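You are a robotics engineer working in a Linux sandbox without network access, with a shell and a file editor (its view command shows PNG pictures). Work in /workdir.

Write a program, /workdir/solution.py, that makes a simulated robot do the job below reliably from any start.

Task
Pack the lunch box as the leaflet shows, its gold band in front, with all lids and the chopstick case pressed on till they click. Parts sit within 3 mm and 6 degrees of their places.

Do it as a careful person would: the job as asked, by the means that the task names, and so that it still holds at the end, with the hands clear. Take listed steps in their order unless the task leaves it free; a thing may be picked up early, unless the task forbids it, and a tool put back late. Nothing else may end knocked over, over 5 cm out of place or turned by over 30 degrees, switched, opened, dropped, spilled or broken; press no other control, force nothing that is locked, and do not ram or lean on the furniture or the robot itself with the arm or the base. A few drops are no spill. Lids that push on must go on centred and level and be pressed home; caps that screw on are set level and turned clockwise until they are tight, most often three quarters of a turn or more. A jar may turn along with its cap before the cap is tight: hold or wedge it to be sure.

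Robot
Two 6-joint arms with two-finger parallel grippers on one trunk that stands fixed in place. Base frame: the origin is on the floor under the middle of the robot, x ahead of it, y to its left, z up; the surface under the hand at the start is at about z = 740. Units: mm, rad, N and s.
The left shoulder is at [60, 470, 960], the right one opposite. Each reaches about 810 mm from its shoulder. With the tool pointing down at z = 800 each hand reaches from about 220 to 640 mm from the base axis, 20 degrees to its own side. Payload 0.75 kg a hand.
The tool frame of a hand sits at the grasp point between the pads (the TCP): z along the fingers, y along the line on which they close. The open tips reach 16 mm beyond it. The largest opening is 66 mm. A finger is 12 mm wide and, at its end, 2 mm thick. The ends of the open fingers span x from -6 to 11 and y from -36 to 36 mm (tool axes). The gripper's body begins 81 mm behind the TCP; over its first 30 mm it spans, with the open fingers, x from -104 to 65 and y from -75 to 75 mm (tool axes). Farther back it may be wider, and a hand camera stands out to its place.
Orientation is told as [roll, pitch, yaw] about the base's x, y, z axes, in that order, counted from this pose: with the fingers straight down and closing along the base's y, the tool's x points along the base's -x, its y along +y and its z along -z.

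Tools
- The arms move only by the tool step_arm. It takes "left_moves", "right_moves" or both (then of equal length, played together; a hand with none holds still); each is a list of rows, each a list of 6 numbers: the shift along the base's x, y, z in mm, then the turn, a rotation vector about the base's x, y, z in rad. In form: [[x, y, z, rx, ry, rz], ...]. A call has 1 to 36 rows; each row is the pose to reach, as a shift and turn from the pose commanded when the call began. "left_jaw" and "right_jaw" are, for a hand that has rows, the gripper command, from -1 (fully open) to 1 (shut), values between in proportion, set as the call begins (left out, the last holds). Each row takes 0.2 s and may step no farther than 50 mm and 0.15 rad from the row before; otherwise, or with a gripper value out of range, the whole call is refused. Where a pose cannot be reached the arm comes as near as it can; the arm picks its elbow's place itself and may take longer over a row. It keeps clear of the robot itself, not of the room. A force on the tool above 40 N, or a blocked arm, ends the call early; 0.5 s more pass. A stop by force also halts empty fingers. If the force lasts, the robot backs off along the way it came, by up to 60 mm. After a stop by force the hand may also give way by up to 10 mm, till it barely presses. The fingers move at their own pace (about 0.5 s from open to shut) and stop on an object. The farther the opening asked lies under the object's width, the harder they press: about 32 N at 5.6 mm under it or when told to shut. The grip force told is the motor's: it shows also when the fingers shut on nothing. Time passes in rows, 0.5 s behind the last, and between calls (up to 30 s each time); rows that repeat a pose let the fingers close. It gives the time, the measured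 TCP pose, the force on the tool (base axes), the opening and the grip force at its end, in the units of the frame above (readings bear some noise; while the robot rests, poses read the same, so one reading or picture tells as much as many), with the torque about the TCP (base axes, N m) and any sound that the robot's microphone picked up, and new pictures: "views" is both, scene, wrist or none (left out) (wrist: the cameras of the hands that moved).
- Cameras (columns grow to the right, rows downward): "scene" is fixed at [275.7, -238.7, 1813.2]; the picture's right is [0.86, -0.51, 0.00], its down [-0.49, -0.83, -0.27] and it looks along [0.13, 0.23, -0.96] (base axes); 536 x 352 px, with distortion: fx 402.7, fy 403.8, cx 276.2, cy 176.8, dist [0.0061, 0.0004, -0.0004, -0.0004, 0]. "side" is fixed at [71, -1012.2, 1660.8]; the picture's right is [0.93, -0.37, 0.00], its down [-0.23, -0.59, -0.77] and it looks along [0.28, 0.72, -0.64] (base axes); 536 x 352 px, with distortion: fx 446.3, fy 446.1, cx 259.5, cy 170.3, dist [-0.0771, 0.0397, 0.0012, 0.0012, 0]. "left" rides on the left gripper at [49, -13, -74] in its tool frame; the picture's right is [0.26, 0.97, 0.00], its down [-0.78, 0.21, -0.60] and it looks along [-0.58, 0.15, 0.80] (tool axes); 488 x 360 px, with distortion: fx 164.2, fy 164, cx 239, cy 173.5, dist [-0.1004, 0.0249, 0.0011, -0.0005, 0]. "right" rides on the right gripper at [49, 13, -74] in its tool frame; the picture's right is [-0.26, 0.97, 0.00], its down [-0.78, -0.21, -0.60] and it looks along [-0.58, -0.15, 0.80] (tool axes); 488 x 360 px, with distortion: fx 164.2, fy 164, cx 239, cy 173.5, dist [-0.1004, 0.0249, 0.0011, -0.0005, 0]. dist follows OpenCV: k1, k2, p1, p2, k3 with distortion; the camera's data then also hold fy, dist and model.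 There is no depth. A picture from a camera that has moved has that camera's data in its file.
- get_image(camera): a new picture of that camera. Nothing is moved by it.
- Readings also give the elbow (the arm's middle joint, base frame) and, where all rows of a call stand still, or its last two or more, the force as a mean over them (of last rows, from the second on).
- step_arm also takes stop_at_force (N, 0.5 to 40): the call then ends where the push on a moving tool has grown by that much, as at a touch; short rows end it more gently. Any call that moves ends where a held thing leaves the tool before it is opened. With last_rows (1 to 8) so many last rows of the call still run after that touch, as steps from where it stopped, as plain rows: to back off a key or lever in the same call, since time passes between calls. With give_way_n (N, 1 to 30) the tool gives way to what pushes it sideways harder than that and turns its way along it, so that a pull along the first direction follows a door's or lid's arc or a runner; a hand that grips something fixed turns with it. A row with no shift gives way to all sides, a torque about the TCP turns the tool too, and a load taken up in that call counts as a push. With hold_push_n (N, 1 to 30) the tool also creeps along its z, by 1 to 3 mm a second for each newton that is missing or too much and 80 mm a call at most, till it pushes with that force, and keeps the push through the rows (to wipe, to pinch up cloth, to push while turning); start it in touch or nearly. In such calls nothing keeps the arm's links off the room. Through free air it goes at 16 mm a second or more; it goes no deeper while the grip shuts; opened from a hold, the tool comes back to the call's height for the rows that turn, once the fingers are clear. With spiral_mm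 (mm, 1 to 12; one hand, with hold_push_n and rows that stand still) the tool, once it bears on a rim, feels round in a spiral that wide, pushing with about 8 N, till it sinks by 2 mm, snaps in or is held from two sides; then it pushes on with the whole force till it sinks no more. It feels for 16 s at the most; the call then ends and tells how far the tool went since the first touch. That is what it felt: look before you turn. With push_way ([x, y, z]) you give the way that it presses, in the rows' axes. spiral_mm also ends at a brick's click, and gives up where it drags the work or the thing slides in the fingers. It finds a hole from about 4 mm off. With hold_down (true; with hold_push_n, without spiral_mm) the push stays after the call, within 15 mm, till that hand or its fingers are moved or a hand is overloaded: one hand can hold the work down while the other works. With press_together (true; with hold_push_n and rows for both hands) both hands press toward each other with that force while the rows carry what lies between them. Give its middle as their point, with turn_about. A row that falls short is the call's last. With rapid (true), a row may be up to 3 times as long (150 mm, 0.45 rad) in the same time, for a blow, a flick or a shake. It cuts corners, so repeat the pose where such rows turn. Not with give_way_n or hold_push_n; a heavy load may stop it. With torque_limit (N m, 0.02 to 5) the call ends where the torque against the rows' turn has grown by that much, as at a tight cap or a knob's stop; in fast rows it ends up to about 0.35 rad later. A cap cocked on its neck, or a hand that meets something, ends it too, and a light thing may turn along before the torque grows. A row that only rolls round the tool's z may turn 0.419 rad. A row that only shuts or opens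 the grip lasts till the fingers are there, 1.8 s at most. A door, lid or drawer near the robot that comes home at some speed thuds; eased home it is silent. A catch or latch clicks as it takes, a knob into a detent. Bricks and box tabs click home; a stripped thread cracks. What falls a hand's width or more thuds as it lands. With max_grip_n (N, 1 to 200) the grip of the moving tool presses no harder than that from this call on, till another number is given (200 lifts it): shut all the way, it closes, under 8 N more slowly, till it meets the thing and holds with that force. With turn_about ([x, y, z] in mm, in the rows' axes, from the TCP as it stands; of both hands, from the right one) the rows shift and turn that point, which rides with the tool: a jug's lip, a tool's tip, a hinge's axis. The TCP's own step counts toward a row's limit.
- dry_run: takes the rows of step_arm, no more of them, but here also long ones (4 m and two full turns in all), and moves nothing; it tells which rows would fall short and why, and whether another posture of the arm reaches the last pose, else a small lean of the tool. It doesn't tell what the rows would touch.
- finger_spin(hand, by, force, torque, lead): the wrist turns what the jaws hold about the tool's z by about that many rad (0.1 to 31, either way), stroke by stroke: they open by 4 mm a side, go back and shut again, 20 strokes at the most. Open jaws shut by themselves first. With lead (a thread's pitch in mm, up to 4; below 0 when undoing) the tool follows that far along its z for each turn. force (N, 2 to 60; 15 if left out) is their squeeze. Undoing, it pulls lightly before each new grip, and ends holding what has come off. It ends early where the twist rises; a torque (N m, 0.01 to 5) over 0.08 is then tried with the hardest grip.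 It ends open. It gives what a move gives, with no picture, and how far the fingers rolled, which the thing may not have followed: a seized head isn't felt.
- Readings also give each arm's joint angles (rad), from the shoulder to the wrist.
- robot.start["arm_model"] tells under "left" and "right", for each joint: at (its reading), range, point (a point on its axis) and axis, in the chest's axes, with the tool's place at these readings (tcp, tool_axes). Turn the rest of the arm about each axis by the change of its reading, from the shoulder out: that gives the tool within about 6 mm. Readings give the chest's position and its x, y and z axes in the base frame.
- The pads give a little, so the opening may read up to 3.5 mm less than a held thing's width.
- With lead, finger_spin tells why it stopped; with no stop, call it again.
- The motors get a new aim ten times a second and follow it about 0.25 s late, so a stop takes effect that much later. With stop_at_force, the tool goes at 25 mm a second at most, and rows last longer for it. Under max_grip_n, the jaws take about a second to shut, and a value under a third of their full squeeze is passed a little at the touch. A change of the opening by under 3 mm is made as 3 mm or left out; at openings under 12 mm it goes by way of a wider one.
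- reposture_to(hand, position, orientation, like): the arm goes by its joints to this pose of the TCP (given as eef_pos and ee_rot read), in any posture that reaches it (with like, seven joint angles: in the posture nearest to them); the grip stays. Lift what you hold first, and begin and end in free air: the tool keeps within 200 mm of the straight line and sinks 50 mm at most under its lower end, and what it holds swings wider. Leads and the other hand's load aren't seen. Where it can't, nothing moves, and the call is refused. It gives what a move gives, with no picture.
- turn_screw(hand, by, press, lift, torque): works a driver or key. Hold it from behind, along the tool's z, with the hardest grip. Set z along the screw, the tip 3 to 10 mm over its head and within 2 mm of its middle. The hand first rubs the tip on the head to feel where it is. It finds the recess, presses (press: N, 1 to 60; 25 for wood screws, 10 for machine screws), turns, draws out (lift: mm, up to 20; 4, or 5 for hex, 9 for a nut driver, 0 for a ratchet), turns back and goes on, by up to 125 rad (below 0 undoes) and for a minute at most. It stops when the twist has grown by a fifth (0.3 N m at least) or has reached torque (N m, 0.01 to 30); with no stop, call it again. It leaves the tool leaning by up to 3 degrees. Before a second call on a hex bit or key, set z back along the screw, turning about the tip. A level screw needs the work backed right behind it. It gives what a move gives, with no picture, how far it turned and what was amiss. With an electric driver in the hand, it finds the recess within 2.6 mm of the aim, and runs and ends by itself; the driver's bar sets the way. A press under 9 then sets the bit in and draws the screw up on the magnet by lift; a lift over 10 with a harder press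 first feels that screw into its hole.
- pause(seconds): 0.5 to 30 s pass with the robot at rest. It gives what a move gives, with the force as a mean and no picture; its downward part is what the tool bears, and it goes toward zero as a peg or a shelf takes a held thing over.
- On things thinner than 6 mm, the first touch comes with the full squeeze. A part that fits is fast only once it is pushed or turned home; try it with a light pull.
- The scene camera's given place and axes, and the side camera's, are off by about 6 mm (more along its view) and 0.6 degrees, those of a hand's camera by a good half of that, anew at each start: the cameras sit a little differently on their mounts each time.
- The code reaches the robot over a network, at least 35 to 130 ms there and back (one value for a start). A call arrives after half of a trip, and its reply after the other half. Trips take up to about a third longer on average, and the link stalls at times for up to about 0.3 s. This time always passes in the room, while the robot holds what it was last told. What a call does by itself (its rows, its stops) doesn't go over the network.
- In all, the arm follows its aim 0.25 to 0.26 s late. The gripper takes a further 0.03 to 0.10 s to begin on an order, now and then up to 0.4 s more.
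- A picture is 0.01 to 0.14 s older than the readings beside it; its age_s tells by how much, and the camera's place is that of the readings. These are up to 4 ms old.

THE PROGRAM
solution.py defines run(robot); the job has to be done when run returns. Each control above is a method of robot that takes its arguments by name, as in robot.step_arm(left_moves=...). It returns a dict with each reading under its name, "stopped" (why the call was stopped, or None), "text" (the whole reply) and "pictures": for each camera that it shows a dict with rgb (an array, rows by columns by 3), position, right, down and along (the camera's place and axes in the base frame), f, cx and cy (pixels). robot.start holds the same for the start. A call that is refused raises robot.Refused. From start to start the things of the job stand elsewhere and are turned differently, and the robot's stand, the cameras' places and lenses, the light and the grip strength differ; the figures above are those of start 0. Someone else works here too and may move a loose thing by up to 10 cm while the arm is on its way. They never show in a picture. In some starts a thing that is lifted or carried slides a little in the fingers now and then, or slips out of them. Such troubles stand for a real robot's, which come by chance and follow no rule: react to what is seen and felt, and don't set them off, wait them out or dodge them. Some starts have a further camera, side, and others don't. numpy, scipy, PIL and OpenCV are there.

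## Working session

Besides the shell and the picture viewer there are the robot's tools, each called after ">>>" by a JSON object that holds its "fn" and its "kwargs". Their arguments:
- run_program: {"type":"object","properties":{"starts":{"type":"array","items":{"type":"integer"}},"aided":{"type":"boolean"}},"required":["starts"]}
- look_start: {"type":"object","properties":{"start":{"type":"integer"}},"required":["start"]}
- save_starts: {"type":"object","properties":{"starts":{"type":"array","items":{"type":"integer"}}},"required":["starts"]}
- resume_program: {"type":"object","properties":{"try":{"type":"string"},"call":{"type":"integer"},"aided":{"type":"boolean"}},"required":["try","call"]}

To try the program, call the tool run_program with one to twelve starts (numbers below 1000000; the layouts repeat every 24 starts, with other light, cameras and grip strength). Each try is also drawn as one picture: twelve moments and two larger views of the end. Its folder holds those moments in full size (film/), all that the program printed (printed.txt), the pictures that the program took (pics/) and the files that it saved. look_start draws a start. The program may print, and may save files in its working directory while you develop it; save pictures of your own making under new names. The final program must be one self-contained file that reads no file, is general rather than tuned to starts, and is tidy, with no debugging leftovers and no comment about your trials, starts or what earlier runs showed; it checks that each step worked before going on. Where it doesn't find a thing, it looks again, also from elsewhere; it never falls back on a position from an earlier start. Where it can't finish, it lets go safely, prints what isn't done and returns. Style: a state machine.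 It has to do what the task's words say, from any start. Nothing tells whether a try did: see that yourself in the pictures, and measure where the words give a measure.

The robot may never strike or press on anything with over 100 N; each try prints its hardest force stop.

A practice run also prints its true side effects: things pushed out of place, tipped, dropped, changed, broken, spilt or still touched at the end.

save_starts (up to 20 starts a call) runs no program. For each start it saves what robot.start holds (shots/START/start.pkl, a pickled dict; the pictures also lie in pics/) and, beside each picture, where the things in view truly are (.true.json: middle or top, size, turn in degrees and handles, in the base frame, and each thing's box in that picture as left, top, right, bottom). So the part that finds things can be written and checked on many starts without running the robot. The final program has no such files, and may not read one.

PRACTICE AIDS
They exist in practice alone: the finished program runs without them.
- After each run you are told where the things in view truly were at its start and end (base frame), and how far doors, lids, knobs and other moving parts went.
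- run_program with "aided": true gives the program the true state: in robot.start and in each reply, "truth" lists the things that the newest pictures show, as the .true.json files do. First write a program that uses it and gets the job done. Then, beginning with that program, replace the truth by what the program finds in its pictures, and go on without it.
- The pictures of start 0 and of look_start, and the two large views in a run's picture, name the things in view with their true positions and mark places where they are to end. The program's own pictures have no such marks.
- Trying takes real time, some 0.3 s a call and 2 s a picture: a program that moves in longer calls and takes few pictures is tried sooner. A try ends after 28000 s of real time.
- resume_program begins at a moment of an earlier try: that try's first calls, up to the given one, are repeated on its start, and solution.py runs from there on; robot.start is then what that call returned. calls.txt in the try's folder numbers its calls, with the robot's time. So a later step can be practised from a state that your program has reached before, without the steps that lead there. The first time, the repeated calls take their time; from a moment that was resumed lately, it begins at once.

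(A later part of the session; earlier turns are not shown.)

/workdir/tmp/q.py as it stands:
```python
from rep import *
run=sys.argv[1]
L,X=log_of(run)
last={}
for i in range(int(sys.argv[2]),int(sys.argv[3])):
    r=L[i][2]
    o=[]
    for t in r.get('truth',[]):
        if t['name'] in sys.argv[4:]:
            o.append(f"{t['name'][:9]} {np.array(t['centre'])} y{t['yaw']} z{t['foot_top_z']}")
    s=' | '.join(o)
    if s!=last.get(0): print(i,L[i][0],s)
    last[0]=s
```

```bash
cd /workdir/tmp; python v.py 023_start18 2 240 265 269 299; cat ../src/e_parts.py; cat ../src/c_view.py
```

```text
# ---------------------------------------------------------------- the parts, and how they look

def ramp(values, start, end):
    return np.clip((values - start) / (end - start), 0, 1).astype(np.float32)


def is_red(view):
    return ramp(view.hues()[0], 0.45, 0.7)


def is_green(view):
    warm, cool = view.hues()
    return ramp(warm, -0.2, -0.4) * ramp(cool, -0.3, -0.5)


def is_yellow(view):
    warm, cool = view.hues()
    return ramp(cool, -0.45, -0.65) * ramp(warm, 0.55, 0.4) * ramp(warm, -0.2, -0.05)


def is_brown(view):
    return ramp(view.hues()[0], 0.35, 0.55) * ramp(view.colours()[0], 1.0, 0.75)


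def is_kimchi(view):
    return ramp(view.hues()[0], 0.22, 0.42) * ramp(view.colours()[0], 0.55, 0.85)


def is_white(view):
    return ramp(view.colours().min(0), 0.7, 1.05)


def is_black(view):
    return ramp(view.colours().max(0), 0.62, 0.42)


def redness(view):
    red, green, _ = view.colours()
    return red - 1.2 * green


def greenness(view):
    red, green, blue = view.colours()
    return 2 * green - red - blue


def yellowness(view):
    red, green, blue = view.colours()
    return (red + green) / 2 - blue


def brownness(view):
    red, _, blue = view.colours()
    return red - 1.3 * blue


def whiteness(view):
    return view.colours().min(0)


def rim_light(view):
    grey = whiteness(view)
    return 2 * cv2.morphologyEx(grey, cv2.MORPH_TOPHAT, cv2.getStructuringElement(cv2.MORPH_ELLIPSE, (5, 5)))


@dataclass(eq=False)
class Kind:
    """A sort of part.  Its frame lies in the middle of its underside, x along its length."""
    name: str
    size: tuple
    colour: callable            # view -> 1 where the picture has its colour, else 0
    patch: tuple                # length, width and height of the level patch that has this colour
    edges: callable             # view -> image that falls across its outline
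    corners: np.ndarray         # of the convex body whose silhouette is that outline
    roughness: float            # pixels by which its true outline strays
    pinch: tuple                # width and height at which the pads hold it
    squeeze: float              # N
    proud: float = 0.0          # how far it stands above its seat before it clicks

    @property
    def round(self):
        return self.size[0] == self.size[1]

    @property
    def edible(self):
        return self in (CROQUETTE, CHICKEN, RICE)

    @property
    def slots(self):
        return self in (LONG_DIVIDER, SHORT_DIVIDER)

    @property
    def snaps(self):
        return self in (CUP_LID, BOX_LID, CASE)

    def outline(self, eye):
        outline = hull_outline(self.corners, eye)
        if self is BOX_LID:
            return outline[(abs(outline[:, 0, 1]) > 11) | (outline[:, 0, 2] < 20)]
        return outline[outline[:, 0, 2] > 9.9] if self is CUP_LID else outline


LONG_DIVIDER = Kind("long divider", (218, 4, 46), is_red, (218, 14, 32),
                    redness, block((218, 4, 46), 10), 0.4, (4, 35), 200)
SHORT_DIVIDER = Kind("short divider", (163, 4, 46), is_red, (163, 14, 32),
                     redness, block((163, 4, 46), 10), 0.4, (4, 35), 200)
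CROQUETTE = Kind("croquette", (44, 44, 26), is_yellow, (44, 44, 14),
                 yellowness, lathe((16, 1), (21.1, 6), (22.7, 13), (21.1, 20), (16, 25)), 0.8, (42, 13.5), 3.5)
CHICKEN = Kind("chicken bite", (41, 41, 32), is_brown, (41, 41, 16),
               brownness, lathe((15.5, 1), (20, 7), (22, 16), (20, 25), (15.5, 31)), 1.5, (39, 15.5), 3.5)
RICE = Kind("rice roll", (44, 44, 23), is_white, (42, 42, 23),
            whiteness, lathe((20.7, 23)), 0.4, (43, 18), 3)
CUP = Kind("kimchi cup", (41, 41, 28), is_kimchi, (31, 31, 22),
           rim_light, lathe((19.9, 28)), 0.5, (40, 21), 5)
CUP_LID = Kind("cup lid", (47, 47, 10), is_green, (47, 47, 7),
               greenness, lathe((23.4, 0), (23.4, 10)), 0.4, (47, 7), 7, 1.5)
BOX_LID = Kind("box lid", (236, 181, 35), is_black, (70, 28, 24),
               View.darkness, block((70, 28, 35), 12), 0.4, (28, 22), 200, 2.0)
CASE = Kind("chopstick case", (190, 18, 18), is_yellow, (190, 18, 12),
            yellowness, block((190, 18, 18), 18), 0.4, (18, 14), 200, 5.0)
CASE_SEAT = 28.0                # height of the clip's floor over the lid's underside


@dataclass(eq=False)
class Part:
    kind: Kind
    place: tuple                # where the leaflet has it, in the frame of its base
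    base: object = None         # the part that it is pressed onto, if that is not the box
    pose: tuple = None          # where it was last seen
    skin: np.ndarray = None     # the pattern on a food's top
    clicked: bool = False
    packed: bool = False
    flaw: str = None            # what was still amiss when it was left as it is
    tries: int = 0


def leaflet():
    """The parts in the order of the leaflet's steps."""
    floor, back, front, inner, outer = 4.0, 42.25, -42.25, 30.5, 81.5
    places = [(LONG_DIVIDER, 0, 0, floor, 0), (SHORT_DIVIDER, 0, 0, floor, np.pi / 2),
              (CROQUETTE, -inner, back, floor, 0), (CROQUETTE, -outer, back, floor, 0),
              (CHICKEN, outer, back, floor, 0), (CHICKEN, inner, back, floor, 0),
              (RICE, -inner, front, floor, 0), (RICE, -outer, front, floor, 0),
              (CUP, inner, front, floor, 0), (CUP, outer, front, floor, 0)]
    parts = [Part(kind, flat_pose(*place)) for kind, *place in places]
    parts += [Part(CUP_LID, flat_pose(0, 0, 22.0), cup) for cup in parts[-2:]] + [Part(BOX_LID, flat_pose(0, 0, 46.0))]
    return parts + [Part(CASE, flat_pose(0, 0, CASE_SEAT), parts[-1])]


def fit_part(kind, views, pose, spread, reaches=(8, 4, 2.5), neighbours=()):
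    """Fit a part's outline; spread is how far the pose may be off across, in height, in tilt and in yaw.

    A divider may always lean in its slot, and the outline of a round part tells neither tilt nor yaw.
    """
    across, height, tilt, yaw = spread
    turns = [1e-3, 1e-3, 1e-4] if kind.round else [max(tilt, 0.05 * kind.slots), tilt, yaw]
    sights = [Sight(view, kind.edges(view), kind.outline, view.hidden.copy(), kind is CUP) for view in views]
    for sight, other in itertools.product(sights, neighbours):
        sight.view.hide(apply(other.pose, other.kind.corners), sight.hidden, margin=1)
    return fit_outline(sights, pose, [across, across, height] + turns,
                       [max(reach, 3 * kind.roughness) for reach in reaches], 0.06, kind.roughness)


def upright(kind, pose, height):
    """The level pose, with its underside at this height, that has a part's grip where a leaning pose has it."""
    return flat_pose(*apply(pose, kind.pinch[1] * UP)[:2], height, yaw_of(pose))


def skin_of(kind, view, pose, half=11.9):
    """The fine pattern on a food's top, in a square of the food's frame."""
    points = apply(pose, grid_points((-half, -half), (half + 0.1, half + 0.1), 0.7, kind.size[2] - 1.0))
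    pixels = view.project(points).astype(np.float32)
    patch = np.log(cv2.remap(view.rgb, pixels[..., 0], pixels[..., 1], cv2.INTER_CUBIC).clip(0) + 25)
    return cv2.GaussianBlur(patch, (0, 0), 1.0) - cv2.GaussianBlur(patch, (0, 0), 4.0)


def fit_skin(kind, skin, view, pose, across, held):
    """Where a food with this skin lies, at most across from a pose, and how well it matches.

    A held food may hang lower, and is squeezed between the pads.
    """
    closing = pose[1].T @ view.tool[1][:, 1]
    squeeze = 1 - view.width / kind.size[0] if held else 0.0
    spread = np.array([1.5, 2.0] if held else [0.2, 0.1])

    def seen(step, half=11.9):
        squash = np.eye(3) - (squeeze + step[4] / 20) * np.outer(closing, closing)
        return skin_of(kind, view, compose(pose, (np.r_[step[:2], step[3]], squash @ rot_z(step[2] / 20))), half)

    def misses(step):
        pattern = seen(step)
        return np.r_[14 * (pattern / length(pattern) - skin / length(skin)).ravel(), step[3:] / spread]
    trials = []
    for yaw in np.radians(np.arange(-180, 180, 5)):
        match = cv2.matchTemplate(seen(np.array([0, 0, 20 * yaw, 0, 0]), 11.9 + across), skin, cv2.TM_CCOEFF_NORMED)
        spot = 0.7 * np.array(np.unravel_index(match.argmax(), match.shape)) - across
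        trials.append((match.max(), np.r_[rot_z(yaw)[:2, :2] @ spot, 20 * yaw, 0, 0]))
    step = max(trials, key=lambda trial: trial[0])[1]
    for _ in range(10):
        slope = np.array([(misses(step + 0.25 * e) - misses(step - 0.25 * e)) / 0.5 for e in np.eye(5)]).T
        step = step - np.linalg.lstsq(slope, misses(step), rcond=None)[0].clip(-1, 1)
    return compose(pose, flat_pose(step[0], step[1], step[3], step[2] / 20)), 1 - length(misses(step)[:-2] / 14) ** 2 / 2
# ---------------------------------------------------------------- pictures

# A finger's outline as the camera sees it, and corners of its hull; y counts from the pad.
FINGER_OUTLINE = np.array([[-24.1, 5.85, -45.0], [-2.2, -0.1, 16.0], [7.9, 0.1, 16.0], [15.2, 17.55, -22.0]])
FINGER_HULLS = (np.vstack([FINGER_OUTLINE, [[-27, 6, -58], [-27, 26, -58], [0, 7, -75]]]),
                np.array([[15, 3, -22], [15, 17.5, -22], [24, 23, -40], [32, 27, -54], [32, 6, -54], [24, 27, -72],
                          [-14, 6, -75], [-27, 26, -58]]))


def camera_pose(picture):
    axes = np.array([picture["right"], picture["down"], picture["along"]], float).T
    return np.array(picture["position"], float), Rotation.from_matrix(axes).as_matrix()


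def sample(image, pixels):
    return map_coordinates(image, [pixels[..., 1], pixels[..., 0]], order=1, mode="nearest")


class View:
    """A hand camera's picture with the arm's readings, so that it follows each new calibration."""

    def __init__(self, picture, arm):
        self.arm, self.q, self.width = arm, arm.q, arm.width
        self.rgb = np.asarray(picture["rgb"], np.float32)
        self.focal = np.array([picture["f"], picture.get("fy", picture["f"])])
        self.centre = np.array([picture["cx"], picture["cy"]]) - 0.5
        self.distortion = np.array(picture.get("dist", np.zeros(5)), float)
        self.features = {}
        self.update()

    def update(self):
        self.tool = self.arm.pose_at(self.q)
        self.camera = compose(self.tool, self.arm.mount)
        self.hidden = np.zeros(self.rgb.shape[:2], np.float32)
        for side, hull in itertools.product((1, -1), FINGER_HULLS):
            self.hide(apply(self.tool, (hull + [0, self.width / 2, 0]) * [1, side, 1]), self.hidden)
        self.hidden[-40:] = 1

    def hide(self, corners, mask, margin=3):
        """Mark in a mask the part of the picture that a convex body with these corners covers."""
        local = (corners - self.camera[0]) @ self.camera[1]
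        hull = cv2.convexHull((local[:, :2] / np.maximum(local[:, 2:], 2.0)).astype(np.float32))[:, 0]
        rim = (hull[:, None] + np.linspace(0, 1, 40)[:, None] * (np.roll(hull, -1, 0) - hull)[:, None]).reshape(-1, 2)
        polygon = self.pixels(np.c_[rim, np.ones(len(rim))]).round().astype(np.int32)
        cv2.fillPoly(mask, [polygon], 1.0)
        cv2.polylines(mask, [polygon], True, 1.0, 2 * margin)

    def project(self, points):
        return self.pixels((points - self.camera[0]) @ self.camera[1])

    def pixels(self, local):
        depth = np.maximum(local[..., 2], np.hypot(local[..., 0], local[..., 1]) / 2.6 + 1e-6)
        x, y = local[..., 0] / depth, local[..., 1] / depth
        k1, k2, p1, p2, k3 = self.distortion
        r2 = x * x + y * y
        gain = 1 + r2 * (k1 + r2 * (k2 + r2 * k3))
        return np.stack([x * gain + 2 * p1 * x * y + p2 * (r2 + 2 * x * x),
                         y * gain + p1 * (r2 + 2 * y * y) + 2 * p2 * x * y], -1) * self.focal + self.centre

    def shows(self, pixels, hidden=None):
        height, width = self.hidden.shape
        inside = (pixels > 1).all(-1) & (pixels[..., 0] < width - 2) & (pixels[..., 1] < height - 2)
        return inside & (sample(self.hidden if hidden is None else hidden, pixels) == 0)

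    def darkness(self):
        return -cv2.GaussianBlur(self.rgb.mean(2), (0, 0), 0.6) / 120

    def colours(self):
        """Red, green and blue, with the table at about one in each."""
        if "colours" not in self.features:
            rgb = cv2.GaussianBlur(self.rgb, (0, 0), 0.6) / self.arm.tint
            pale = (np.ptp(rgb, axis=2) < 0.15 * rgb.mean(2)) & (self.hidden == 0)
            level = np.clip(np.percentile(np.r_[rgb[pale].mean(1), 150.0], 80), 130.0, 220.0)
            self.features["colours"] = np.moveaxis(rgb / level, 2, 0).astype(np.float32)
        return self.features["colours"]

    def hues(self):
        """Logarithms of red over green and of blue over green."""
        red, green, blue = self.colours() + 0.025
        return np.log(red / green), np.log(blue / green)


def polyline(corners, outward, spacing=5.0, trim=2.0):
    """Points along straight edges, with their directions and a way out of the body for each."""
    rows = []
    for (a, b), out in zip(corners, outward):
        a, b = np.array(a, float), np.array(b, float)
        size = length(b - a)
        for t in np.linspace(trim, size - trim, max(2, int(size / spacing))):
            rows.append([a + (b - a) * t / size, (b - a) / size, out])
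    return np.array(rows, float).reshape(-1, 3, 3)


def block_outline(low, high, eye, feet=True, spacing=5.0):
    """The silhouette of a block between two corners, seen from eye; without feet, its top edges alone."""
    low, high = np.array(low, float), np.array(high, float)
    edges, outward = [], []
    for axis, (s, t) in itertools.product(range(3), itertools.product((-1, 1), repeat=2)):
        u, v = (axis + 1) % 3, (axis + 2) % 3
        out = np.zeros(3)
        out[u], out[v] = s, t
        a, b = np.where(out > 0, high, low), np.where(out < 0, low, high)
        if (s * (eye[u] - a[u]) > 0) != (t * (eye[v] - a[v]) > 0) and (feet or out[2] > 0):
            edges.append((a, b))
            outward.append(out)
    return polyline(edges, outward, spacing)


def hull_outline(corners, eye, spacing=2.5):
    """The silhouette of a convex body with these corners, seen from eye."""
    middle = corners.mean(0)
    along = (middle - eye) / length(middle - eye)
    right = np.cross(along, np.eye(3)[abs(along).argmin()])
    rays = corners - eye
    flat = rays @ np.array([right, np.cross(along, right)]).T / (rays @ along)[:, None]
    starts = corners[cv2.convexHull(flat.astype(np.float32), returnPoints=False)[:, 0]]
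    edges = np.roll(starts, -1, 0) - starts
    sizes = np.linalg.norm(np.cross(edges, along), axis=1)
    ends = np.cumsum(sizes)
    ticks = np.arange(spacing / 2, ends[-1], spacing)
    which = np.searchsorted(ends, ticks)
    points = starts[which] + edges[which] * (1 - (ends[which] - ticks) / sizes[which])[:, None]
    return np.stack([points, edges[which] / sizes[which, None], (points - middle) / 10], 1)


def lathe(*profile):
    """Corners of a body of revolution, from (radius, height) pairs."""
    angles = np.linspace(0, 2 * np.pi, 60, endpoint=False)
    return np.array([[radius * np.cos(a), radius * np.sin(a), height] for radius, height in profile for a in angles])


def block(size, foot=0.0):
    """Corners of a block that stands on its frame's origin, or on a foot of this height."""
    return np.array(list(itertools.product((-size[0] / 2, size[0] / 2), (-size[1] / 2, size[1] / 2), (foot, size[2]))))


@dataclass
class Fit:
    pose: tuple
    information: np.ndarray     # about a step of the pose
    support: float              # share of the outline in view that lies on an edge
    count: int                  # points that do


@dataclass
class Sight:
    """Edges of a body to be looked for in a view."""
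    view: View
    image: np.ndarray           # falls across them on the way out of the body
    outline: callable           # the eye's place -> their points, in the body's axes
    hidden: np.ndarray = None   # where not to look, if not just behind the fingers
    ridge: bool = False         # the image peaks on them instead

    def find(self, pose, reach, least):
        """For each point of the outline, the nearby place where the image shows such an edge most clearly."""
        view, outline = self.view, self.outline(apply(inverse(pose), self.view.camera[0]))
        points = apply(pose, outline[:, 0])
        pixels = view.project(points)
        along = view.project(points + 0.5 * outline[:, 1] @ pose[1].T) - pixels
        normals = along[:, ::-1] * [1, -1] / (np.linalg.norm(along, axis=1, keepdims=True) + 1e-9)
        out = view.project(points + 0.5 * outline[:, 2] @ pose[1].T) - pixels
        normals *= np.sign((out * normals).sum(1))[:, None]
        steps = np.arange(-reach - 1, reach + 1.01, 0.5)
        probes = pixels[:, None] + steps[:, None] * normals[:, None]
        profile, shown = sample(self.image, probes), view.shows(probes, self.hidden)
        fall = (profile[:, 1:-1] if self.ridge else profile[:, :-2] - profile[:, 2:]) * (shown[:, :-2] & shown[:, 2:])
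        best = np.clip((fall * (1 - 0.4 * abs(steps[1:-1]) / reach)).argmax(1), 1, fall.shape[1] - 2)
        before, peak, after = (fall[np.arange(len(best)), best + k] for k in (-1, 0, 1))
        shift = steps[1:-1][best] + np.clip(0.25 * (before - after) / np.minimum(before - 2 * peak + after, -1e-6), -.5, .5)
        found = (peak > least) & (before > 0) & (after > 0)
        targets = pixels + shift[:, None] * normals
        return view, outline[found, 0], normals[found], targets[found], int(shown[:, len(steps) // 2].sum())


def fit_outline(sights, pose, spread, reaches=(8, 4, 2.5), least=0.08, roughness=0.4):
    """Move a body's pose till its outline lies on the edges in these sights.

    spread is how far the given pose may be off, along and about its own axes.  reaches are the widths
    searched, in pixels; roughness is how far true edges stray.
    """
    axes = np.kron(np.eye(2), pose[1])
    guess, prior = pose, axes / np.square(spread) @ axes.T
    information, errors, shown = np.zeros((6, 6)), np.zeros(0), 0
    for reach in reaches:
        edges = [sight.find(pose, reach, least) for sight in sights]
        shown = sum(edge[4] for edge in edges)

        def misses(trial):
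            return np.concatenate([((view.project(apply(trial, points)) - targets) * normals).sum(1)
                                   for view, points, normals, targets, _ in edges])
        errors = misses(pose)
        slope = np.array([(misses(nudged(pose, 1e-4 * e)) - errors) / 1e-4 for e in np.eye(6)]).T
        for width in np.geomspace(reach, max(roughness, reach / 6), 6):
            weights = 1 / (1 + (errors / (2 * width)) ** 2) ** 2 / (2 * max(roughness, width / 3)) ** 2
            information = slope.T @ (slope * weights[:, None])
            pull = slope.T @ (weights * errors) + prior @ difference(pose, guess)
            pose = nudged(pose, -np.linalg.solve(information + prior, pull))
            errors = misses(pose)
    count = int((abs(errors) < 2 * roughness).sum())
    return Fit(pose, information, count / max(shown, 1), count)


def finger_outline(width):
    edges, outward = [], []
    for side in (1, -1):
        corners = (FINGER_OUTLINE + [0, width / 2, 0]) * [1, side, 1]
        edges += zip(corners[:-1], corners[1:])
        outward += [[-1, -side, 0], [0, -side, 1], [1, side, 1]]
    return polyline(edges, outward, spacing=2.5)


def fit_mount(views):
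    """How the camera sits on the hand, from the open fingers against the brightest of many backgrounds."""
    view = views[0]
    image = np.percentile([v.darkness() for v in views], 15, axis=0).astype(np.float32)
    sight = Sight(view, image, lambda eye: finger_outline(view.width), hidden=np.zeros_like(image))
    fit = fit_outline([sight], view.tool, [4] * 3 + [0.003] * 3, (20, 12, 6, 3, 2), least=0.04, roughness=0.25)
    if fit.support < 0.5:
        raise Failed("the fingers are not seen by their camera")
    return compose(inverse(fit.pose), view.camera)


def grid_points(low, high, cell, height):
    """Points of a level grid: rows along x, columns along y."""
    x, y = np.meshgrid(np.arange(low[0], high[0], cell), np.arange(low[1], high[1], cell), indexing="ij")
    return np.stack([x, y, np.full_like(x, height, float)], -1)


def mosaic(views, feature, points, steepest=0.95):
    """A feature's mean at these points over the views that show them from steeply enough above, and where any does."""
    total, weights = np.zeros(points.shape[:2], np.float32), np.zeros(points.shape[:2], np.float32)
    for view in views:
        pixels = view.project(points).astype(np.float32)
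        rays = points - view.camera[0]
        distance = np.linalg.norm(rays, axis=-1)
        weight = (view.shows(pixels) & (-rays[..., 2] > np.cos(steepest) * distance)) * (-rays[..., 2] / distance) ** 4
        total += weight * cv2.remap(feature(view), pixels[..., 0], pixels[..., 1], cv2.INTER_LINEAR)
        weights += weight
    return total / (weights + 1e-9), weights > 0


def search(views, feature, size, height, low, high, round_shape=False, known=(), gap=5.0, cell=3.0, steepest=0.95):
    """Level places where a rectangle or disc of this size is high in a feature and its surround low.

    known lists (middle, radius) of discs to leave out.  Gives (contrast, pose) pairs, the best first.
    """
    points = grid_points(low, high, cell, height)
    values, shown = mosaic(views, feature, points, steepest)
    for middle, radius in known:
        shown &= np.linalg.norm((points - middle)[..., :2], axis=-1) > radius
    values, shown = values * shown, shown.astype(np.float32)
    border = 8.0 + 0.06 * min(size)
    half = int((np.hypot(*size) / 2 + gap + border) / cell) + 1
    offsets = np.stack(np.meshgrid(*[np.arange(-half, half + 1) * cell] * 2, indexing="ij"), -1)
    turns = [0.0] if round_shape else np.arange(0, np.pi, np.pi / (18 if size[0] < 3 * size[1] else 45))
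    scores = []
    for yaw in turns:
        local = abs(offsets @ rot_z(yaw)[:2, :2])
        beyond = np.linalg.norm(local, axis=-1) - size[0] / 2 if round_shape else (local - np.array(size) / 2).max(-1)
        means, enough = [], True
        for zone, least in ((beyond <= -min(gap, min(size) / 8), 0.55), ((beyond > gap) & (beyond < gap + border), 0.45)):
            kernel = (zone / zone.sum()).astype(np.float32)
            share = cv2.filter2D(shown, -1, kernel, borderType=cv2.BORDER_CONSTANT)
            means.append(cv2.filter2D(values, -1, kernel, borderType=cv2.BORDER_CONSTANT) / (share + 0.05))
            enough = enough & (share > least)
        scores.append(np.where(enough, means[0] - means[1], -1.0))
    best, which = np.max(scores, 0), np.argmax(scores, 0)
    found = []
    while best.max() > 0.1 and len(found) < 8:
        spot = np.unravel_index(best.argmax(), best.shape)
        pose = points[spot], rot_z(turns[which[spot]])
        found.append((float(best[spot]), pose))
        best[(abs((points - pose[0]) @ pose[1])[..., :2] < np.array(size) / 2 + 22).all(-1)] = -1
    return found
```

View /workdir/tmp/a.png

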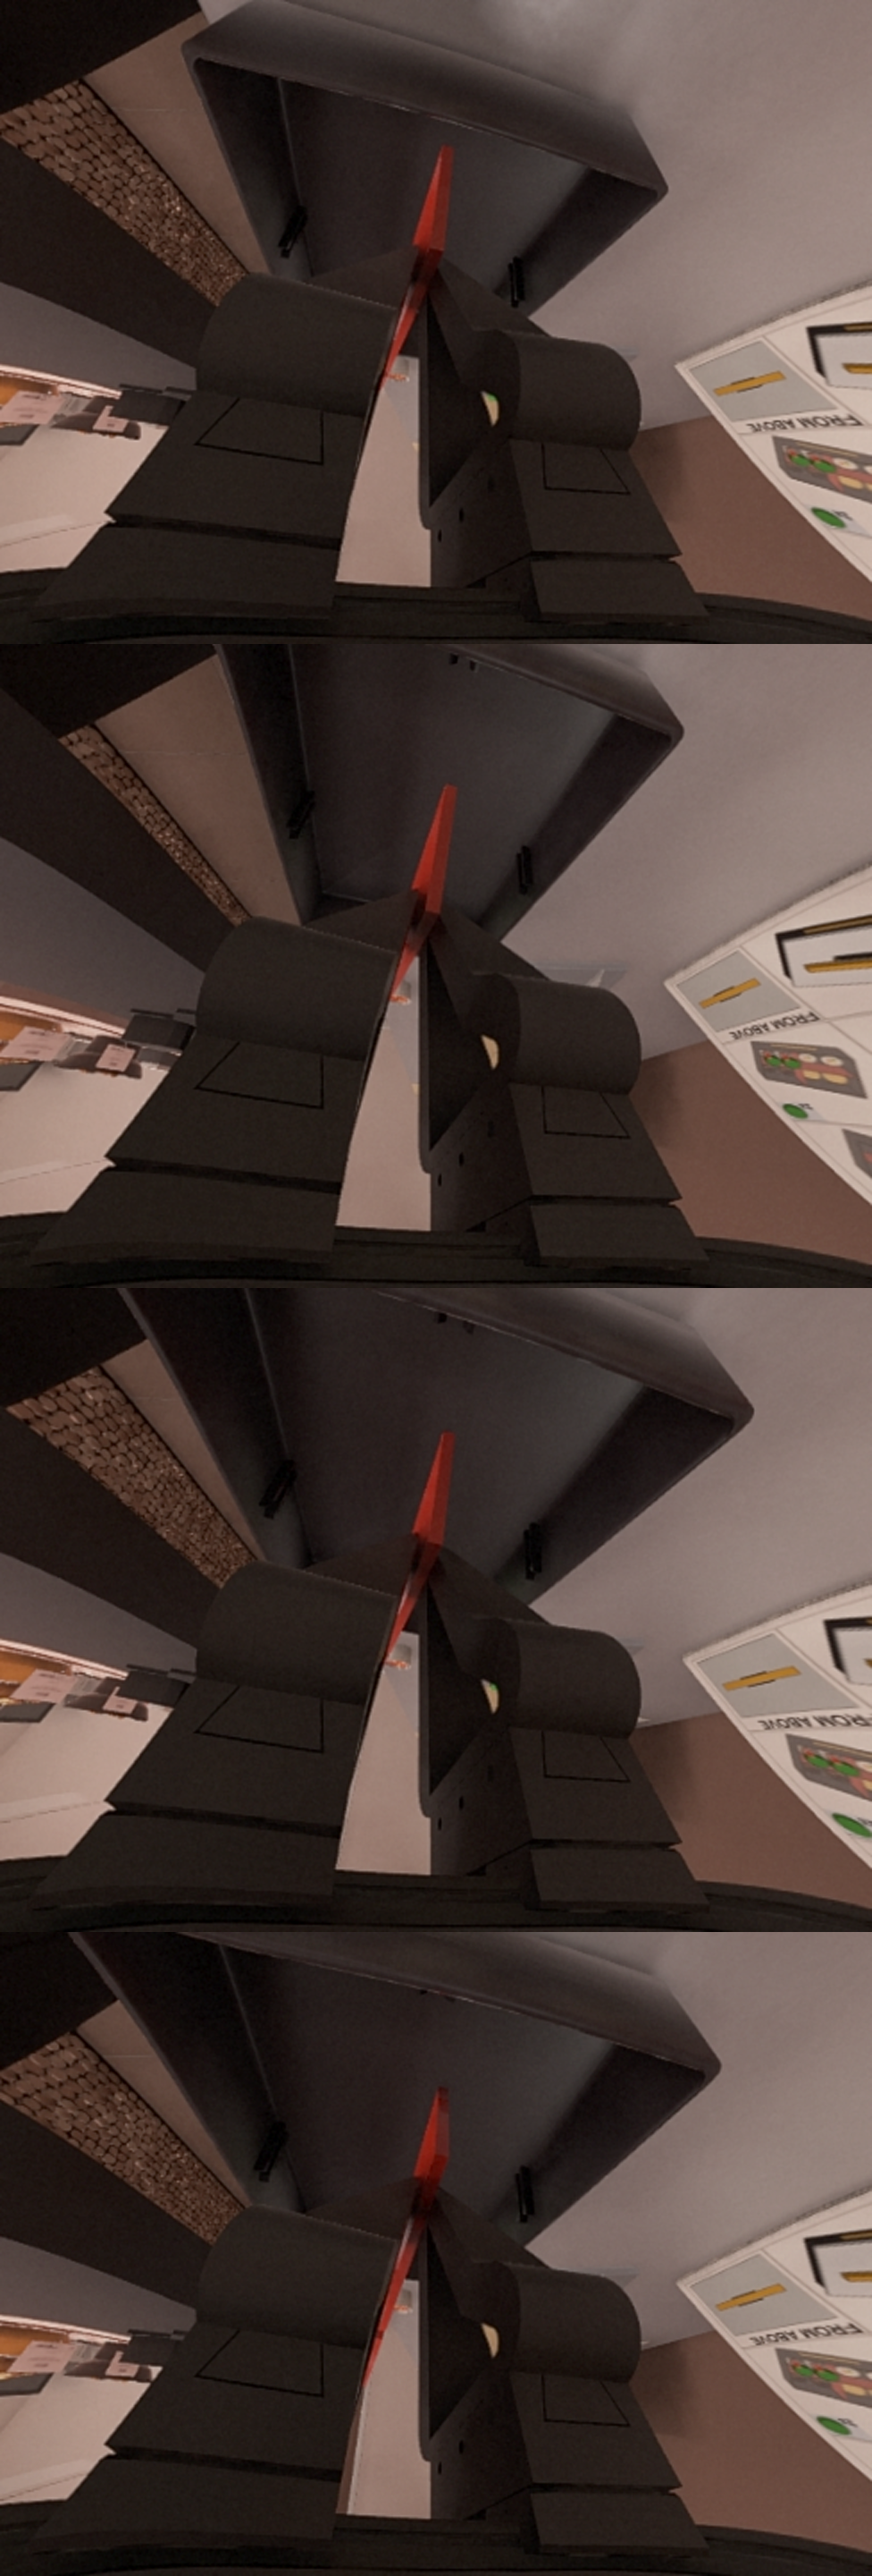

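```bash
cd /workdir/tmp; python q.py 023_start17 318 385 "lunch box" "short divider" | cut -c1-150; grep -v "sink\|nudge" ../runs/023_start17/dbg.txt | cut -c1-160 | sed -n '/STATE approach long/,/STATE approach croq/p'; grep -h "held" ../runs/02[123]*/dbg.txt | grep " 2\.[0-9]$" | cut -c1-100 | head -50
```

```text
318 step_arm lunch box [331.  -3. 767.] y-89.0 z[740.0, 794.0] | short div [600. 252. 767.] y-104.0 z[744.0, 790.0]
319 step_arm lunch box [331.  -3. 767.] y-89.0 z[740.0, 794.0] | short div [602. 252. 791.] y-104.0 z[768.0, 814.0]
320 step_arm lunch box [331.  -3. 767.] y-89.0 z[740.0, 794.0] | short div [598. 254. 826.] y-104.0 z[803.0, 849.0]
321 step_arm lunch box [331.  -3. 767.] y-89.0 z[740.0, 794.0] | short div [328.  -2. 856.] y1.0 z[829.0, 883.0]
324 step_arm lunch box [331.  -3. 767.] y-89.0 z[740.0, 794.0] | short div [328.  -1. 822.] y1.0 z[796.0, 847.0]
325 step_arm lunch box [331.  -3. 767.] y-89.0 z[740.0, 794.0] | short div [328.  -1. 821.] y2.0 z[796.0, 847.0]
326 pause lunch box [331.  -3. 767.] y-89.0 z[740.0, 794.0] | short div [328.  -1. 820.] y2.0 z[795.0, 846.0]
328 step_arm lunch box [331.  -3. 767.] y-89.0 z[740.0, 794.0] | short div [329.   0. 819.] y2.0 z[793.0, 844.0]
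329 step_arm lunch box [331.  -3. 767.] y-89.0 z[740.0, 794.0] | short div [329.  -1. 822.] y2.0 z[796.0, 847.0]
330 step_arm lunch box [331.  -3. 767.] y-89.0 z[740.0, 794.0] | short div [330.  -3. 832.] y2.0 z[803.0, 860.0]
331 step_arm lunch box [331.  -3. 767.] y-89.0 z[740.0, 794.0] | short div [331.  -2. 832.] y2.0 z[803.0, 861.0]
332 step_arm lunch box [331.  -3. 767.] y-89.0 z[740.0, 794.0] | short div [329.  -1. 829.] y2.0 z[801.0, 857.0]
333 step_arm lunch box [331.  -3. 767.] y-89.0 z[740.0, 794.0] | short div [330.  -2. 828.] y2.0 z[800.0, 857.0]
334 step_arm lunch box [331.  -3. 767.] y-89.0 z[740.0, 794.0] | short div [331.  -1. 817.] y2.0 z[789.0, 846.0]
335 step_arm lunch box [331.  -3. 767.] y-89.0 z[740.0, 794.0] | short div [328.  -1. 818.] y2.0 z[789.0, 847.0]
336 step_arm lunch box [331.  -3. 767.] y-89.0 z[740.0, 794.0] | short div [330.   2. 809.] y2.0 z[784.0, 834.0]
337 step_arm lunch box [331.  -3. 767.] y-89.0 z[740.0, 794.0] | short div [330.   1. 807.] y2.0 z[782.0, 832.0]
338 step_arm lunch box [331.  -3. 767.] y-89.0 z[740.0, 794.0] | short div [330.   0. 806.] y2.0 z[782.0, 831.0]
339 step_arm lunch box [331.  -3. 767.] y-89.0 z[740.0, 794.0] | short div [330.  -1. 803.] y2.0 z[777.0, 828.0]
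340 step_arm lunch box [331.  -3. 767.] y-89.0 z[740.0, 794.0] | short div [329.  -1. 801.] y2.0 z[773.0, 828.0]
341 step_arm lunch box [331.  -3. 767.] y-89.0 z[740.0, 794.0] | short div [330.  -1. 798.] y2.0 z[768.0, 828.0]
342 step_arm lunch box [331.  -3. 767.] y-89.0 z[740.0, 794.0] | short div [330.  -1. 797.] y2.0 z[765.0, 828.0]
343 step_arm lunch box [331.  -3. 767.] y-89.0 z[740.0, 794.0] | short div [330.  -1. 796.] y2.0 z[764.0, 828.0]
344 step_arm lunch box [331.  -3. 767.] y-89.0 z[740.0, 794.0] | short div [330.  -2. 796.] y2.0 z[763.0, 828.0]
345 step_arm lunch box [328.   2. 767.] y-90.0 z[740.0, 794.0] | short div [329.   0. 827.] y1.0 z[794.0, 859.0]
346 step_arm lunch box [328.   2. 767.] y-90.0 z[740.0, 794.0] | short div [329.   0. 861.] y1.0 z[829.0, 894.0]
349 step_arm lunch box [328.   2. 767.] y-90.0 z[740.0, 794.0] | short div [332.   4. 828.] y1.0 z[801.0, 855.0]
350 step_arm lunch box [328.   2. 767.] y-90.0 z[740.0, 794.0] | short div [330.   3. 828.] y1.0 z[801.0, 855.0]
351 pause lunch box [328.   2. 767.] y-90.0 z[740.0, 794.0] | short div [330.   3. 827.] y1.0 z[800.0, 854.0]
353 step_arm lunch box [328.   2. 767.] y-90.0 z[740.0, 794.0] | short div [329.   4. 824.] y1.0 z[796.0, 852.0]
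354 step_arm lunch box [328.   2. 767.] y-90.0 z[740.0, 794.0] | short div [329.   3. 823.] y1.0 z[795.0, 851.0]
355 step_arm lunch box [328.   2. 767.] y-90.0 z[740.0, 794.0] | short div [329.   3. 825.] y1.0 z[798.0, 853.0]
356 step_arm lunch box [328.   2. 767.] y-90.0 z[740.0, 794.0] | short div [329.   3. 834.] y1.0 z[809.0, 860.0]
357 step_arm lunch box [328.   2. 767.] y-90.0 z[740.0, 794.0] | short div [330.   4. 832.] y2.0 z[808.0, 856.0]
358 step_arm lunch box [328.   2. 767.] y-90.0 z[740.0, 794.0] | short div [331.   3. 821.] y2.0 z[797.0, 845.0]
359 step_arm lunch box [328.   2. 767.] y-90.0 z[740.0, 794.0] | short div [323.   2. 820.] y1.0 z[796.0, 844.0]
360 step_arm lunch box [328.   2. 767.] y-90.0 z[740.0, 794.0] | short div [324.   4. 811.] y1.0 z[780.0, 841.0]
361 step_arm lunch box [328.   2. 767.] y-90.0 z[740.0, 794.0] | short div [325.   2. 809.] y1.0 z[778.0, 840.0]
362 step_arm lunch box [328.   2. 767.] y-90.0 z[740.0, 794.0] | short div [326.   1. 809.] y1.0 z[777.0, 840.0]
363 step_arm lunch box [328.   2. 767.] y-90.0 z[740.0, 794.0] | short div [326.   1. 807.] y1.0 z[774.0, 840.0]
364 step_arm lunch box [328.   2. 767.] y-90.0 z[740.0, 794.0] | short div [326.   2. 802.] y1.0 z[765.0, 840.0]
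365 step_arm lunch box [328.   2. 767.] y-90.0 z[740.0, 794.0] | short div [326.   2. 798.] y1.0 z[756.0, 840.0]
366 step_arm lunch box [328.   3. 767.] y-90.0 z[740.0, 794.0] | short div [326.   3. 795.] y1.0 z[750.0, 839.0]
367 step_arm lunch box [328.   3. 767.] y-90.0 z[740.0, 794.0] | short div [326.   2. 792.] y1.0 z[745.0, 839.0]
368 step_arm lunch box [328.   3. 767.] y-90.0 z[740.0, 794.0] | short div [326.   2. 792.] y1.0 z[744.0, 839.0]
369 step_arm lunch box [328.   4. 767.] y-90.0 z[740.0, 794.0] | short div [325.   3. 824.] y1.0 z[776.0, 871.0]
370 step_arm lunch box [328.   4. 767.] y-90.0 z[740.0, 794.0] | short div [327.   6. 856.] y2.0 z[809.0, 904.0]
373 step_arm lunch box [328.   4. 767.] y-90.0 z[740.0, 794.0] | short div [329.   5. 821.] y1.0 z[798.0, 845.0]
374 step_arm lunch box [328.   4. 767.] y-90.0 z[740.0, 794.0] | short div [327.   5. 821.] y1.0 z[798.0, 845.0]
375 pause lunch box [328.   4. 767.] y-90.0 z[740.0, 794.0] | short div [327.   5. 821.] y1.0 z[798.0, 844.0]
377 step_arm lunch box [328.   4. 767.] y-90.0 z[740.0, 794.0] | short div [329.   6. 820.] y1.0 z[797.0, 844.0]
378 step_arm lunch box [328.   4. 767.] y-90.0 z[740.0, 794.0] | short div [328.   5. 822.] y0.0 z[798.0, 845.0]
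379 step_arm lunch box [328.   4. 767.] y-90.0 z[740.0, 794.0] | short div [328.   6. 820.] y1.0 z[797.0, 843.0]
380 step_arm lunch box [328.   4. 767.] y-90.0 z[740.0, 794.0] | short div [330.   5. 829.] y0.0 z[799.0, 859.0]
381 step_arm lunch box [328.   4. 767.] y-90.0 z[740.0, 794.0] | short div [330.   6. 825.] y0.0 z[795.0, 855.0]
382 step_arm lunch box [328.   4. 767.] y-90.0 z[740.0, 794.0] | short div [330.   5. 827.] y1.0 z[797.0, 857.0]
383 step_arm lunch box [328.   4. 767.] y-90.0 z[740.0, 794.0] | short div [330.   6. 816.] y0.0 z[786.0, 846.0]
384 step_arm lunch box [328.   4. 767.] y-90.0 z[740.0, 794.0] | short div [325.   5. 816.] y1.0 z[786.0, 846.0]
[250 470s] STATE approach long divider
[250 470s] plan left 20.5 [20.  0. 35.] 5.0 True
[254 480s] part long divider left [-0.7  1.  -0.5 -0.7] 0.98 186
[257 487s] part long divider left [-1.4  0.9 -0.1 -0. ] 0.87 132
[257 487s] STATE take long divider
[260 490s] part long divider left [-0.6  0.4 -0.   0.2] 0.81 119
[265 500s] gripped 2.3 32.6 [ 0.2  0.6 -1.8  0.3  0.2 -0.5]
[267 504s] STATE carry long divider
[270 510s] held [ 0.   1.   0.   1.2 -0.6 -0. ] ([1.0], 40) 2.3
[270 510s] box left [-0.1 -0.6  0.1 -0.3] 0.95 41
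[274 516s] held [ 0.  -0.1 -0.  -0.1 -0.2  0.1] ([1.0], 40) 2.3
[274 516s] box left [-0.  -0.   0.1  0. ] 0.88 30
[277 522s] over [-0.1  0.2  0.3 -0.4  0.3 -0.3]
[277 522s] STATE slot_in long divider
[295 546s] down [ 0.2  1.9  0.8  0.1 -1.  -0.1] 14.0
[300 556s] STATE inspect long divider
[302 557s] box left [ 0.   0.5  0.1 -0. ] 0.93 62
[302 557s] part long divider left [-0.9  0.2  0.   0.4] 0.99 153
[302 557s] PLACED long divider [-0.3  0.1  0. ] 179.8 False None
[302 557s] STATE next_step long divider
[302 557s] STATE approach short divider
[302 557s] plan left 2.9 [20.  0. 35.] 0.0 True
[305 563s] part short divider left [ 3.2 -0.4 -0.3  0.5] 0.96 137
[308 572s] part short divider left [-1.9 -0.5 -0.2  0. ] 0.92 123
[308 572s] STATE take short divider
[311 575s] part short divider left [-1.6  0.6 -0.2 -0.3] 0.87 115
[318 588s] gripped 2.3 33.2 [ 0.4  0.6 -1.3  0.3  0.2  0.1]
[320 592s] STATE carry short divider
[323 599s] held [ 0.6  1.7 -0.2  2.6 -1.4 -0.5] ([0.89], 41) 2.3
[323 599s] box left [0.  0.2 0.3 0.3] 0.98 40
[327 605s] held [ 0.1 -0.  -0.2 -0.1 -0.3 -0.1] ([0.91], 43) 2.3
[327 605s] box left [-0.7 -0.   0.2  0.1] 0.87 40
[329 609s] over [-0.1  0.5 -0.5  0.3  0.4  0.2]
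[329 609s] STATE slot_in short divider
[344 633s] down [-0.2 -0.4 27.4 -0.6 -0.3  0.3] 15.1
[344 633s] STATE try_again short divider
[345 636s] STATE carry short divider
[348 639s] held [-4.7 -0.2  0.   1.4 17.8 -1.1] ([0.7, 0.88], 45) 2.3
[348 639s] box left [ 0.   5.2  0.4 -1.2] 1.0 40
[352 645s] held [-0.1 -0.1 -0.1  0.1  0.5  0. ] ([0.98], 50) 2.3
[352 645s] box left [-1.3 -0.1  0.3 -0. ] 0.89 50
[355 652s] over [ 0.1 -0.1 -0.4 -0.   0.1 -0.1]
[355 652s] STATE slot_in short divider
[368 671s] down [ 0.9 -0.4 27.9 -0.9 -0.1  0.1] 15.8
[368 671s] STATE try_again short divider
[369 674s] STATE carry short divider
[372 677s] held [  9.    0.7   2.   -2.8 -31.6   1.7] ([0.6, 0.93], 40) 2.3
[372 677s] box left [0.5 1.5 0.2 0.2] 0.93 43
[376 684s] held [ 0.  -0.2 -0.   0.1  0.2  0.3] ([0.88], 38) 2.3
[376 684s] box left [-0.3  0.2  0.5  0.1] 0.93 37
[379 690s] over [ 0.4  0.6  0.2 -0.1 -0.2  0.4]
[379 690s] STATE slot_in short divider
[399 719s] down [-1.2 -0.2  4.2 -0.6 -0.3 -0. ] 17.1
[404 728s] STATE inspect short divider
[406 729s] box left [-1.7  1.4  0.1 -0.2] 0.96 54
[406 729s] part short divider left [ 0.1  5.7  0.  -0.2] 0.9 117
[406 729s] PLACED short divider [0.  1.9 0. ] 179.9 False None
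[406 729s] STATE next_step short divider
[406 729s] STATE approach croquette
[272 510s] held [ 1.8  0.   0.1  0.3 -1.   1.3] ([0.97], 28) 2.2
[276 515s] held [ 0.4 -0.4  0.  -0.  -0.7  0.5] ([0.93], 27) 2.2
[334 613s] held [ 2.5  0.1 -0.5 -0.2  0.8  1.7] ([0.65, 0.58], 17) 2.2
[338 618s] held [ 0.2 -0.4 -0.   0.1 -0.2  0.6] ([0.73], 19) 2.2
[392 703s] held [-0.  -0.7  0.1 -1.1 -0.3 -0.3] ([0.92], 47) 2.2
[396 708s] held [ 0.  -0.   0.  -0.  -0.1  0. ] ([0.94], 48) 2.2
[234 434s] held [ 2.7 -0.2 -0.5 -0.5  1.   1. ] ([0.96], 23) 2.4
[238 440s] held [-0.1 -0.4 -0.   0.2  0.   0.4] ([0.91], 21) 2.4
[316 580s] held [-0.   0.8  0.1  0.4 -0.3  0.3] ([1.0], 40) 2.4
[320 585s] held [-0.   0.  -0.  -0.  -0.2 -0. ] ([1.0], 40) 2.4
[365 656s] held [-0.3  1.3  0.2  1.5  2.3 -0.4] ([0.88], 42) 2.4
[369 662s] held [-0.3  0.1 -0.1  0.5  1.4 -0.1] ([0.94], 45) 2.4
[270 510s] held [ 0.   1.   0.   1.2 -0.6 -0. ] ([1.0], 40) 2.3
[274 516s] held [ 0.  -0.1 -0.  -0.1 -0.2  0.1] ([1.0], 40) 2.3
[323 599s] held [ 0.6  1.7 -0.2  2.6 -1.4 -0.5] ([0.89], 41) 2.3
[327 605s] held [ 0.1 -0.  -0.2 -0.1 -0.3 -0.1] ([0.91], 43) 2.3
[348 639s] held [-4.7 -0.2  0.   1.4 17.8 -1.1] ([0.7, 0.88], 45) 2.3
[352 645s] held [-0.1 -0.1 -0.1  0.1  0.5  0. ] ([0.98], 50) 2.3
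[372 677s] held [  9.    0.7   2.   -2.8 -31.6   1.7] ([0.6, 0.93], 40) 2.3
[376 684s] held [ 0.  -0.2 -0.   0.1  0.2  0.3] ([0.88], 38) 2.3
[236 443s] held [ 2.  -0.7 -0.4 -0.4  0.7  1.5] ([0.91], 20) 2.4
[240 449s] held [-0.3 -0.1 -0.1 -0.2  0.3 -0. ] ([1.0], 22) 2.4
[265 486s] held [ 1.4  0.9 -0.2 -2.4  0.2 -1.4] ([0.96], 22) 2.4
[269 492s] held [-0.8 -0.3  0.   1.3 -0.1  0.6] ([0.96], 22) 2.4
[295 531s] held [-3.3 -0.6  0.4  5.8 -0.6  1.7] ([0.86], 18) 2.4
[299 537s] held [0. 0. 0. 0. 0. 0.] ([0.19, 0.29], 7) 2.4
[326 578s] held [-0.3 -0.5 -0.1  0.7  0.3  0.6] ([0.86], 18) 2.4
[330 584s] held [ 0.  -0.5 -0.1 -0.   0.3  0.5] ([0.81], 17) 2.4
[357 625s] held [-0.5 -0.1 -0.1  0.6  0.1  0.1] ([0.86], 18) 2.4
[361 630s] held [-0.2  0.5 -0.1 -0.2  0.1 -0.5] ([0.81], 17) 2.4
[386 667s] held [-0.2 -0.1 -0.1  0.1  0.2  0.1] ([0.9], 19) 2.4
[390 673s] held [-0.1 -0.5 -0.2 -0.2  0.3  0.5] ([0.9], 19) 2.4
[415 710s] held [-0.3  0.3 -0.1  0.5  0.1 -0.2] ([0.9], 19) 2.4
[419 715s] held [-0.7  0.5  0.1  0.3 -0.2 -0.6] ([0.76], 16) 2.4
[443 751s] held [ 0.5 -0.1 -0.2 -0.8  0.3  0. ] ([0.91], 20) 2.4
[447 756s] held [-0.2 -0.1 -0.1 -0.2  0.1  0. ] ([0.86], 18) 2.4
[473 795s] held [-0.2 -0.1 -0.1  0.3  0.2  0.2] ([0.9], 19) 2.4
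[477 801s] held [-0.1  0.2  0.   0.2 -0.  -0.1] ([0.81], 17) 2.4
[503 840s] held [-0.1 -0.  -0.1 -0.3  0.2 -0.1] ([0.9], 19) 2.4
[507 846s] held [-0.1 -0.  -0.1  0.3  0.1  0.1] ([0.9], 19) 2.4
[537 892s] held [-0.1 -0.1 -0.   0.   0.1  0.1] ([0.86], 19) 2.4
[541 898s] held [0. 0. 0. 0. 0. 0.] ([0.06, 0.21], 4) 2.4
[564 932s] held [-0.3  0.1 -0.   0.1 -0.  -0.2] ([0.91], 20) 2.4
[568 937s] held [-0.2  0.1  0.   0.1 -0.  -0.1] ([0.81], 17) 2.4
```

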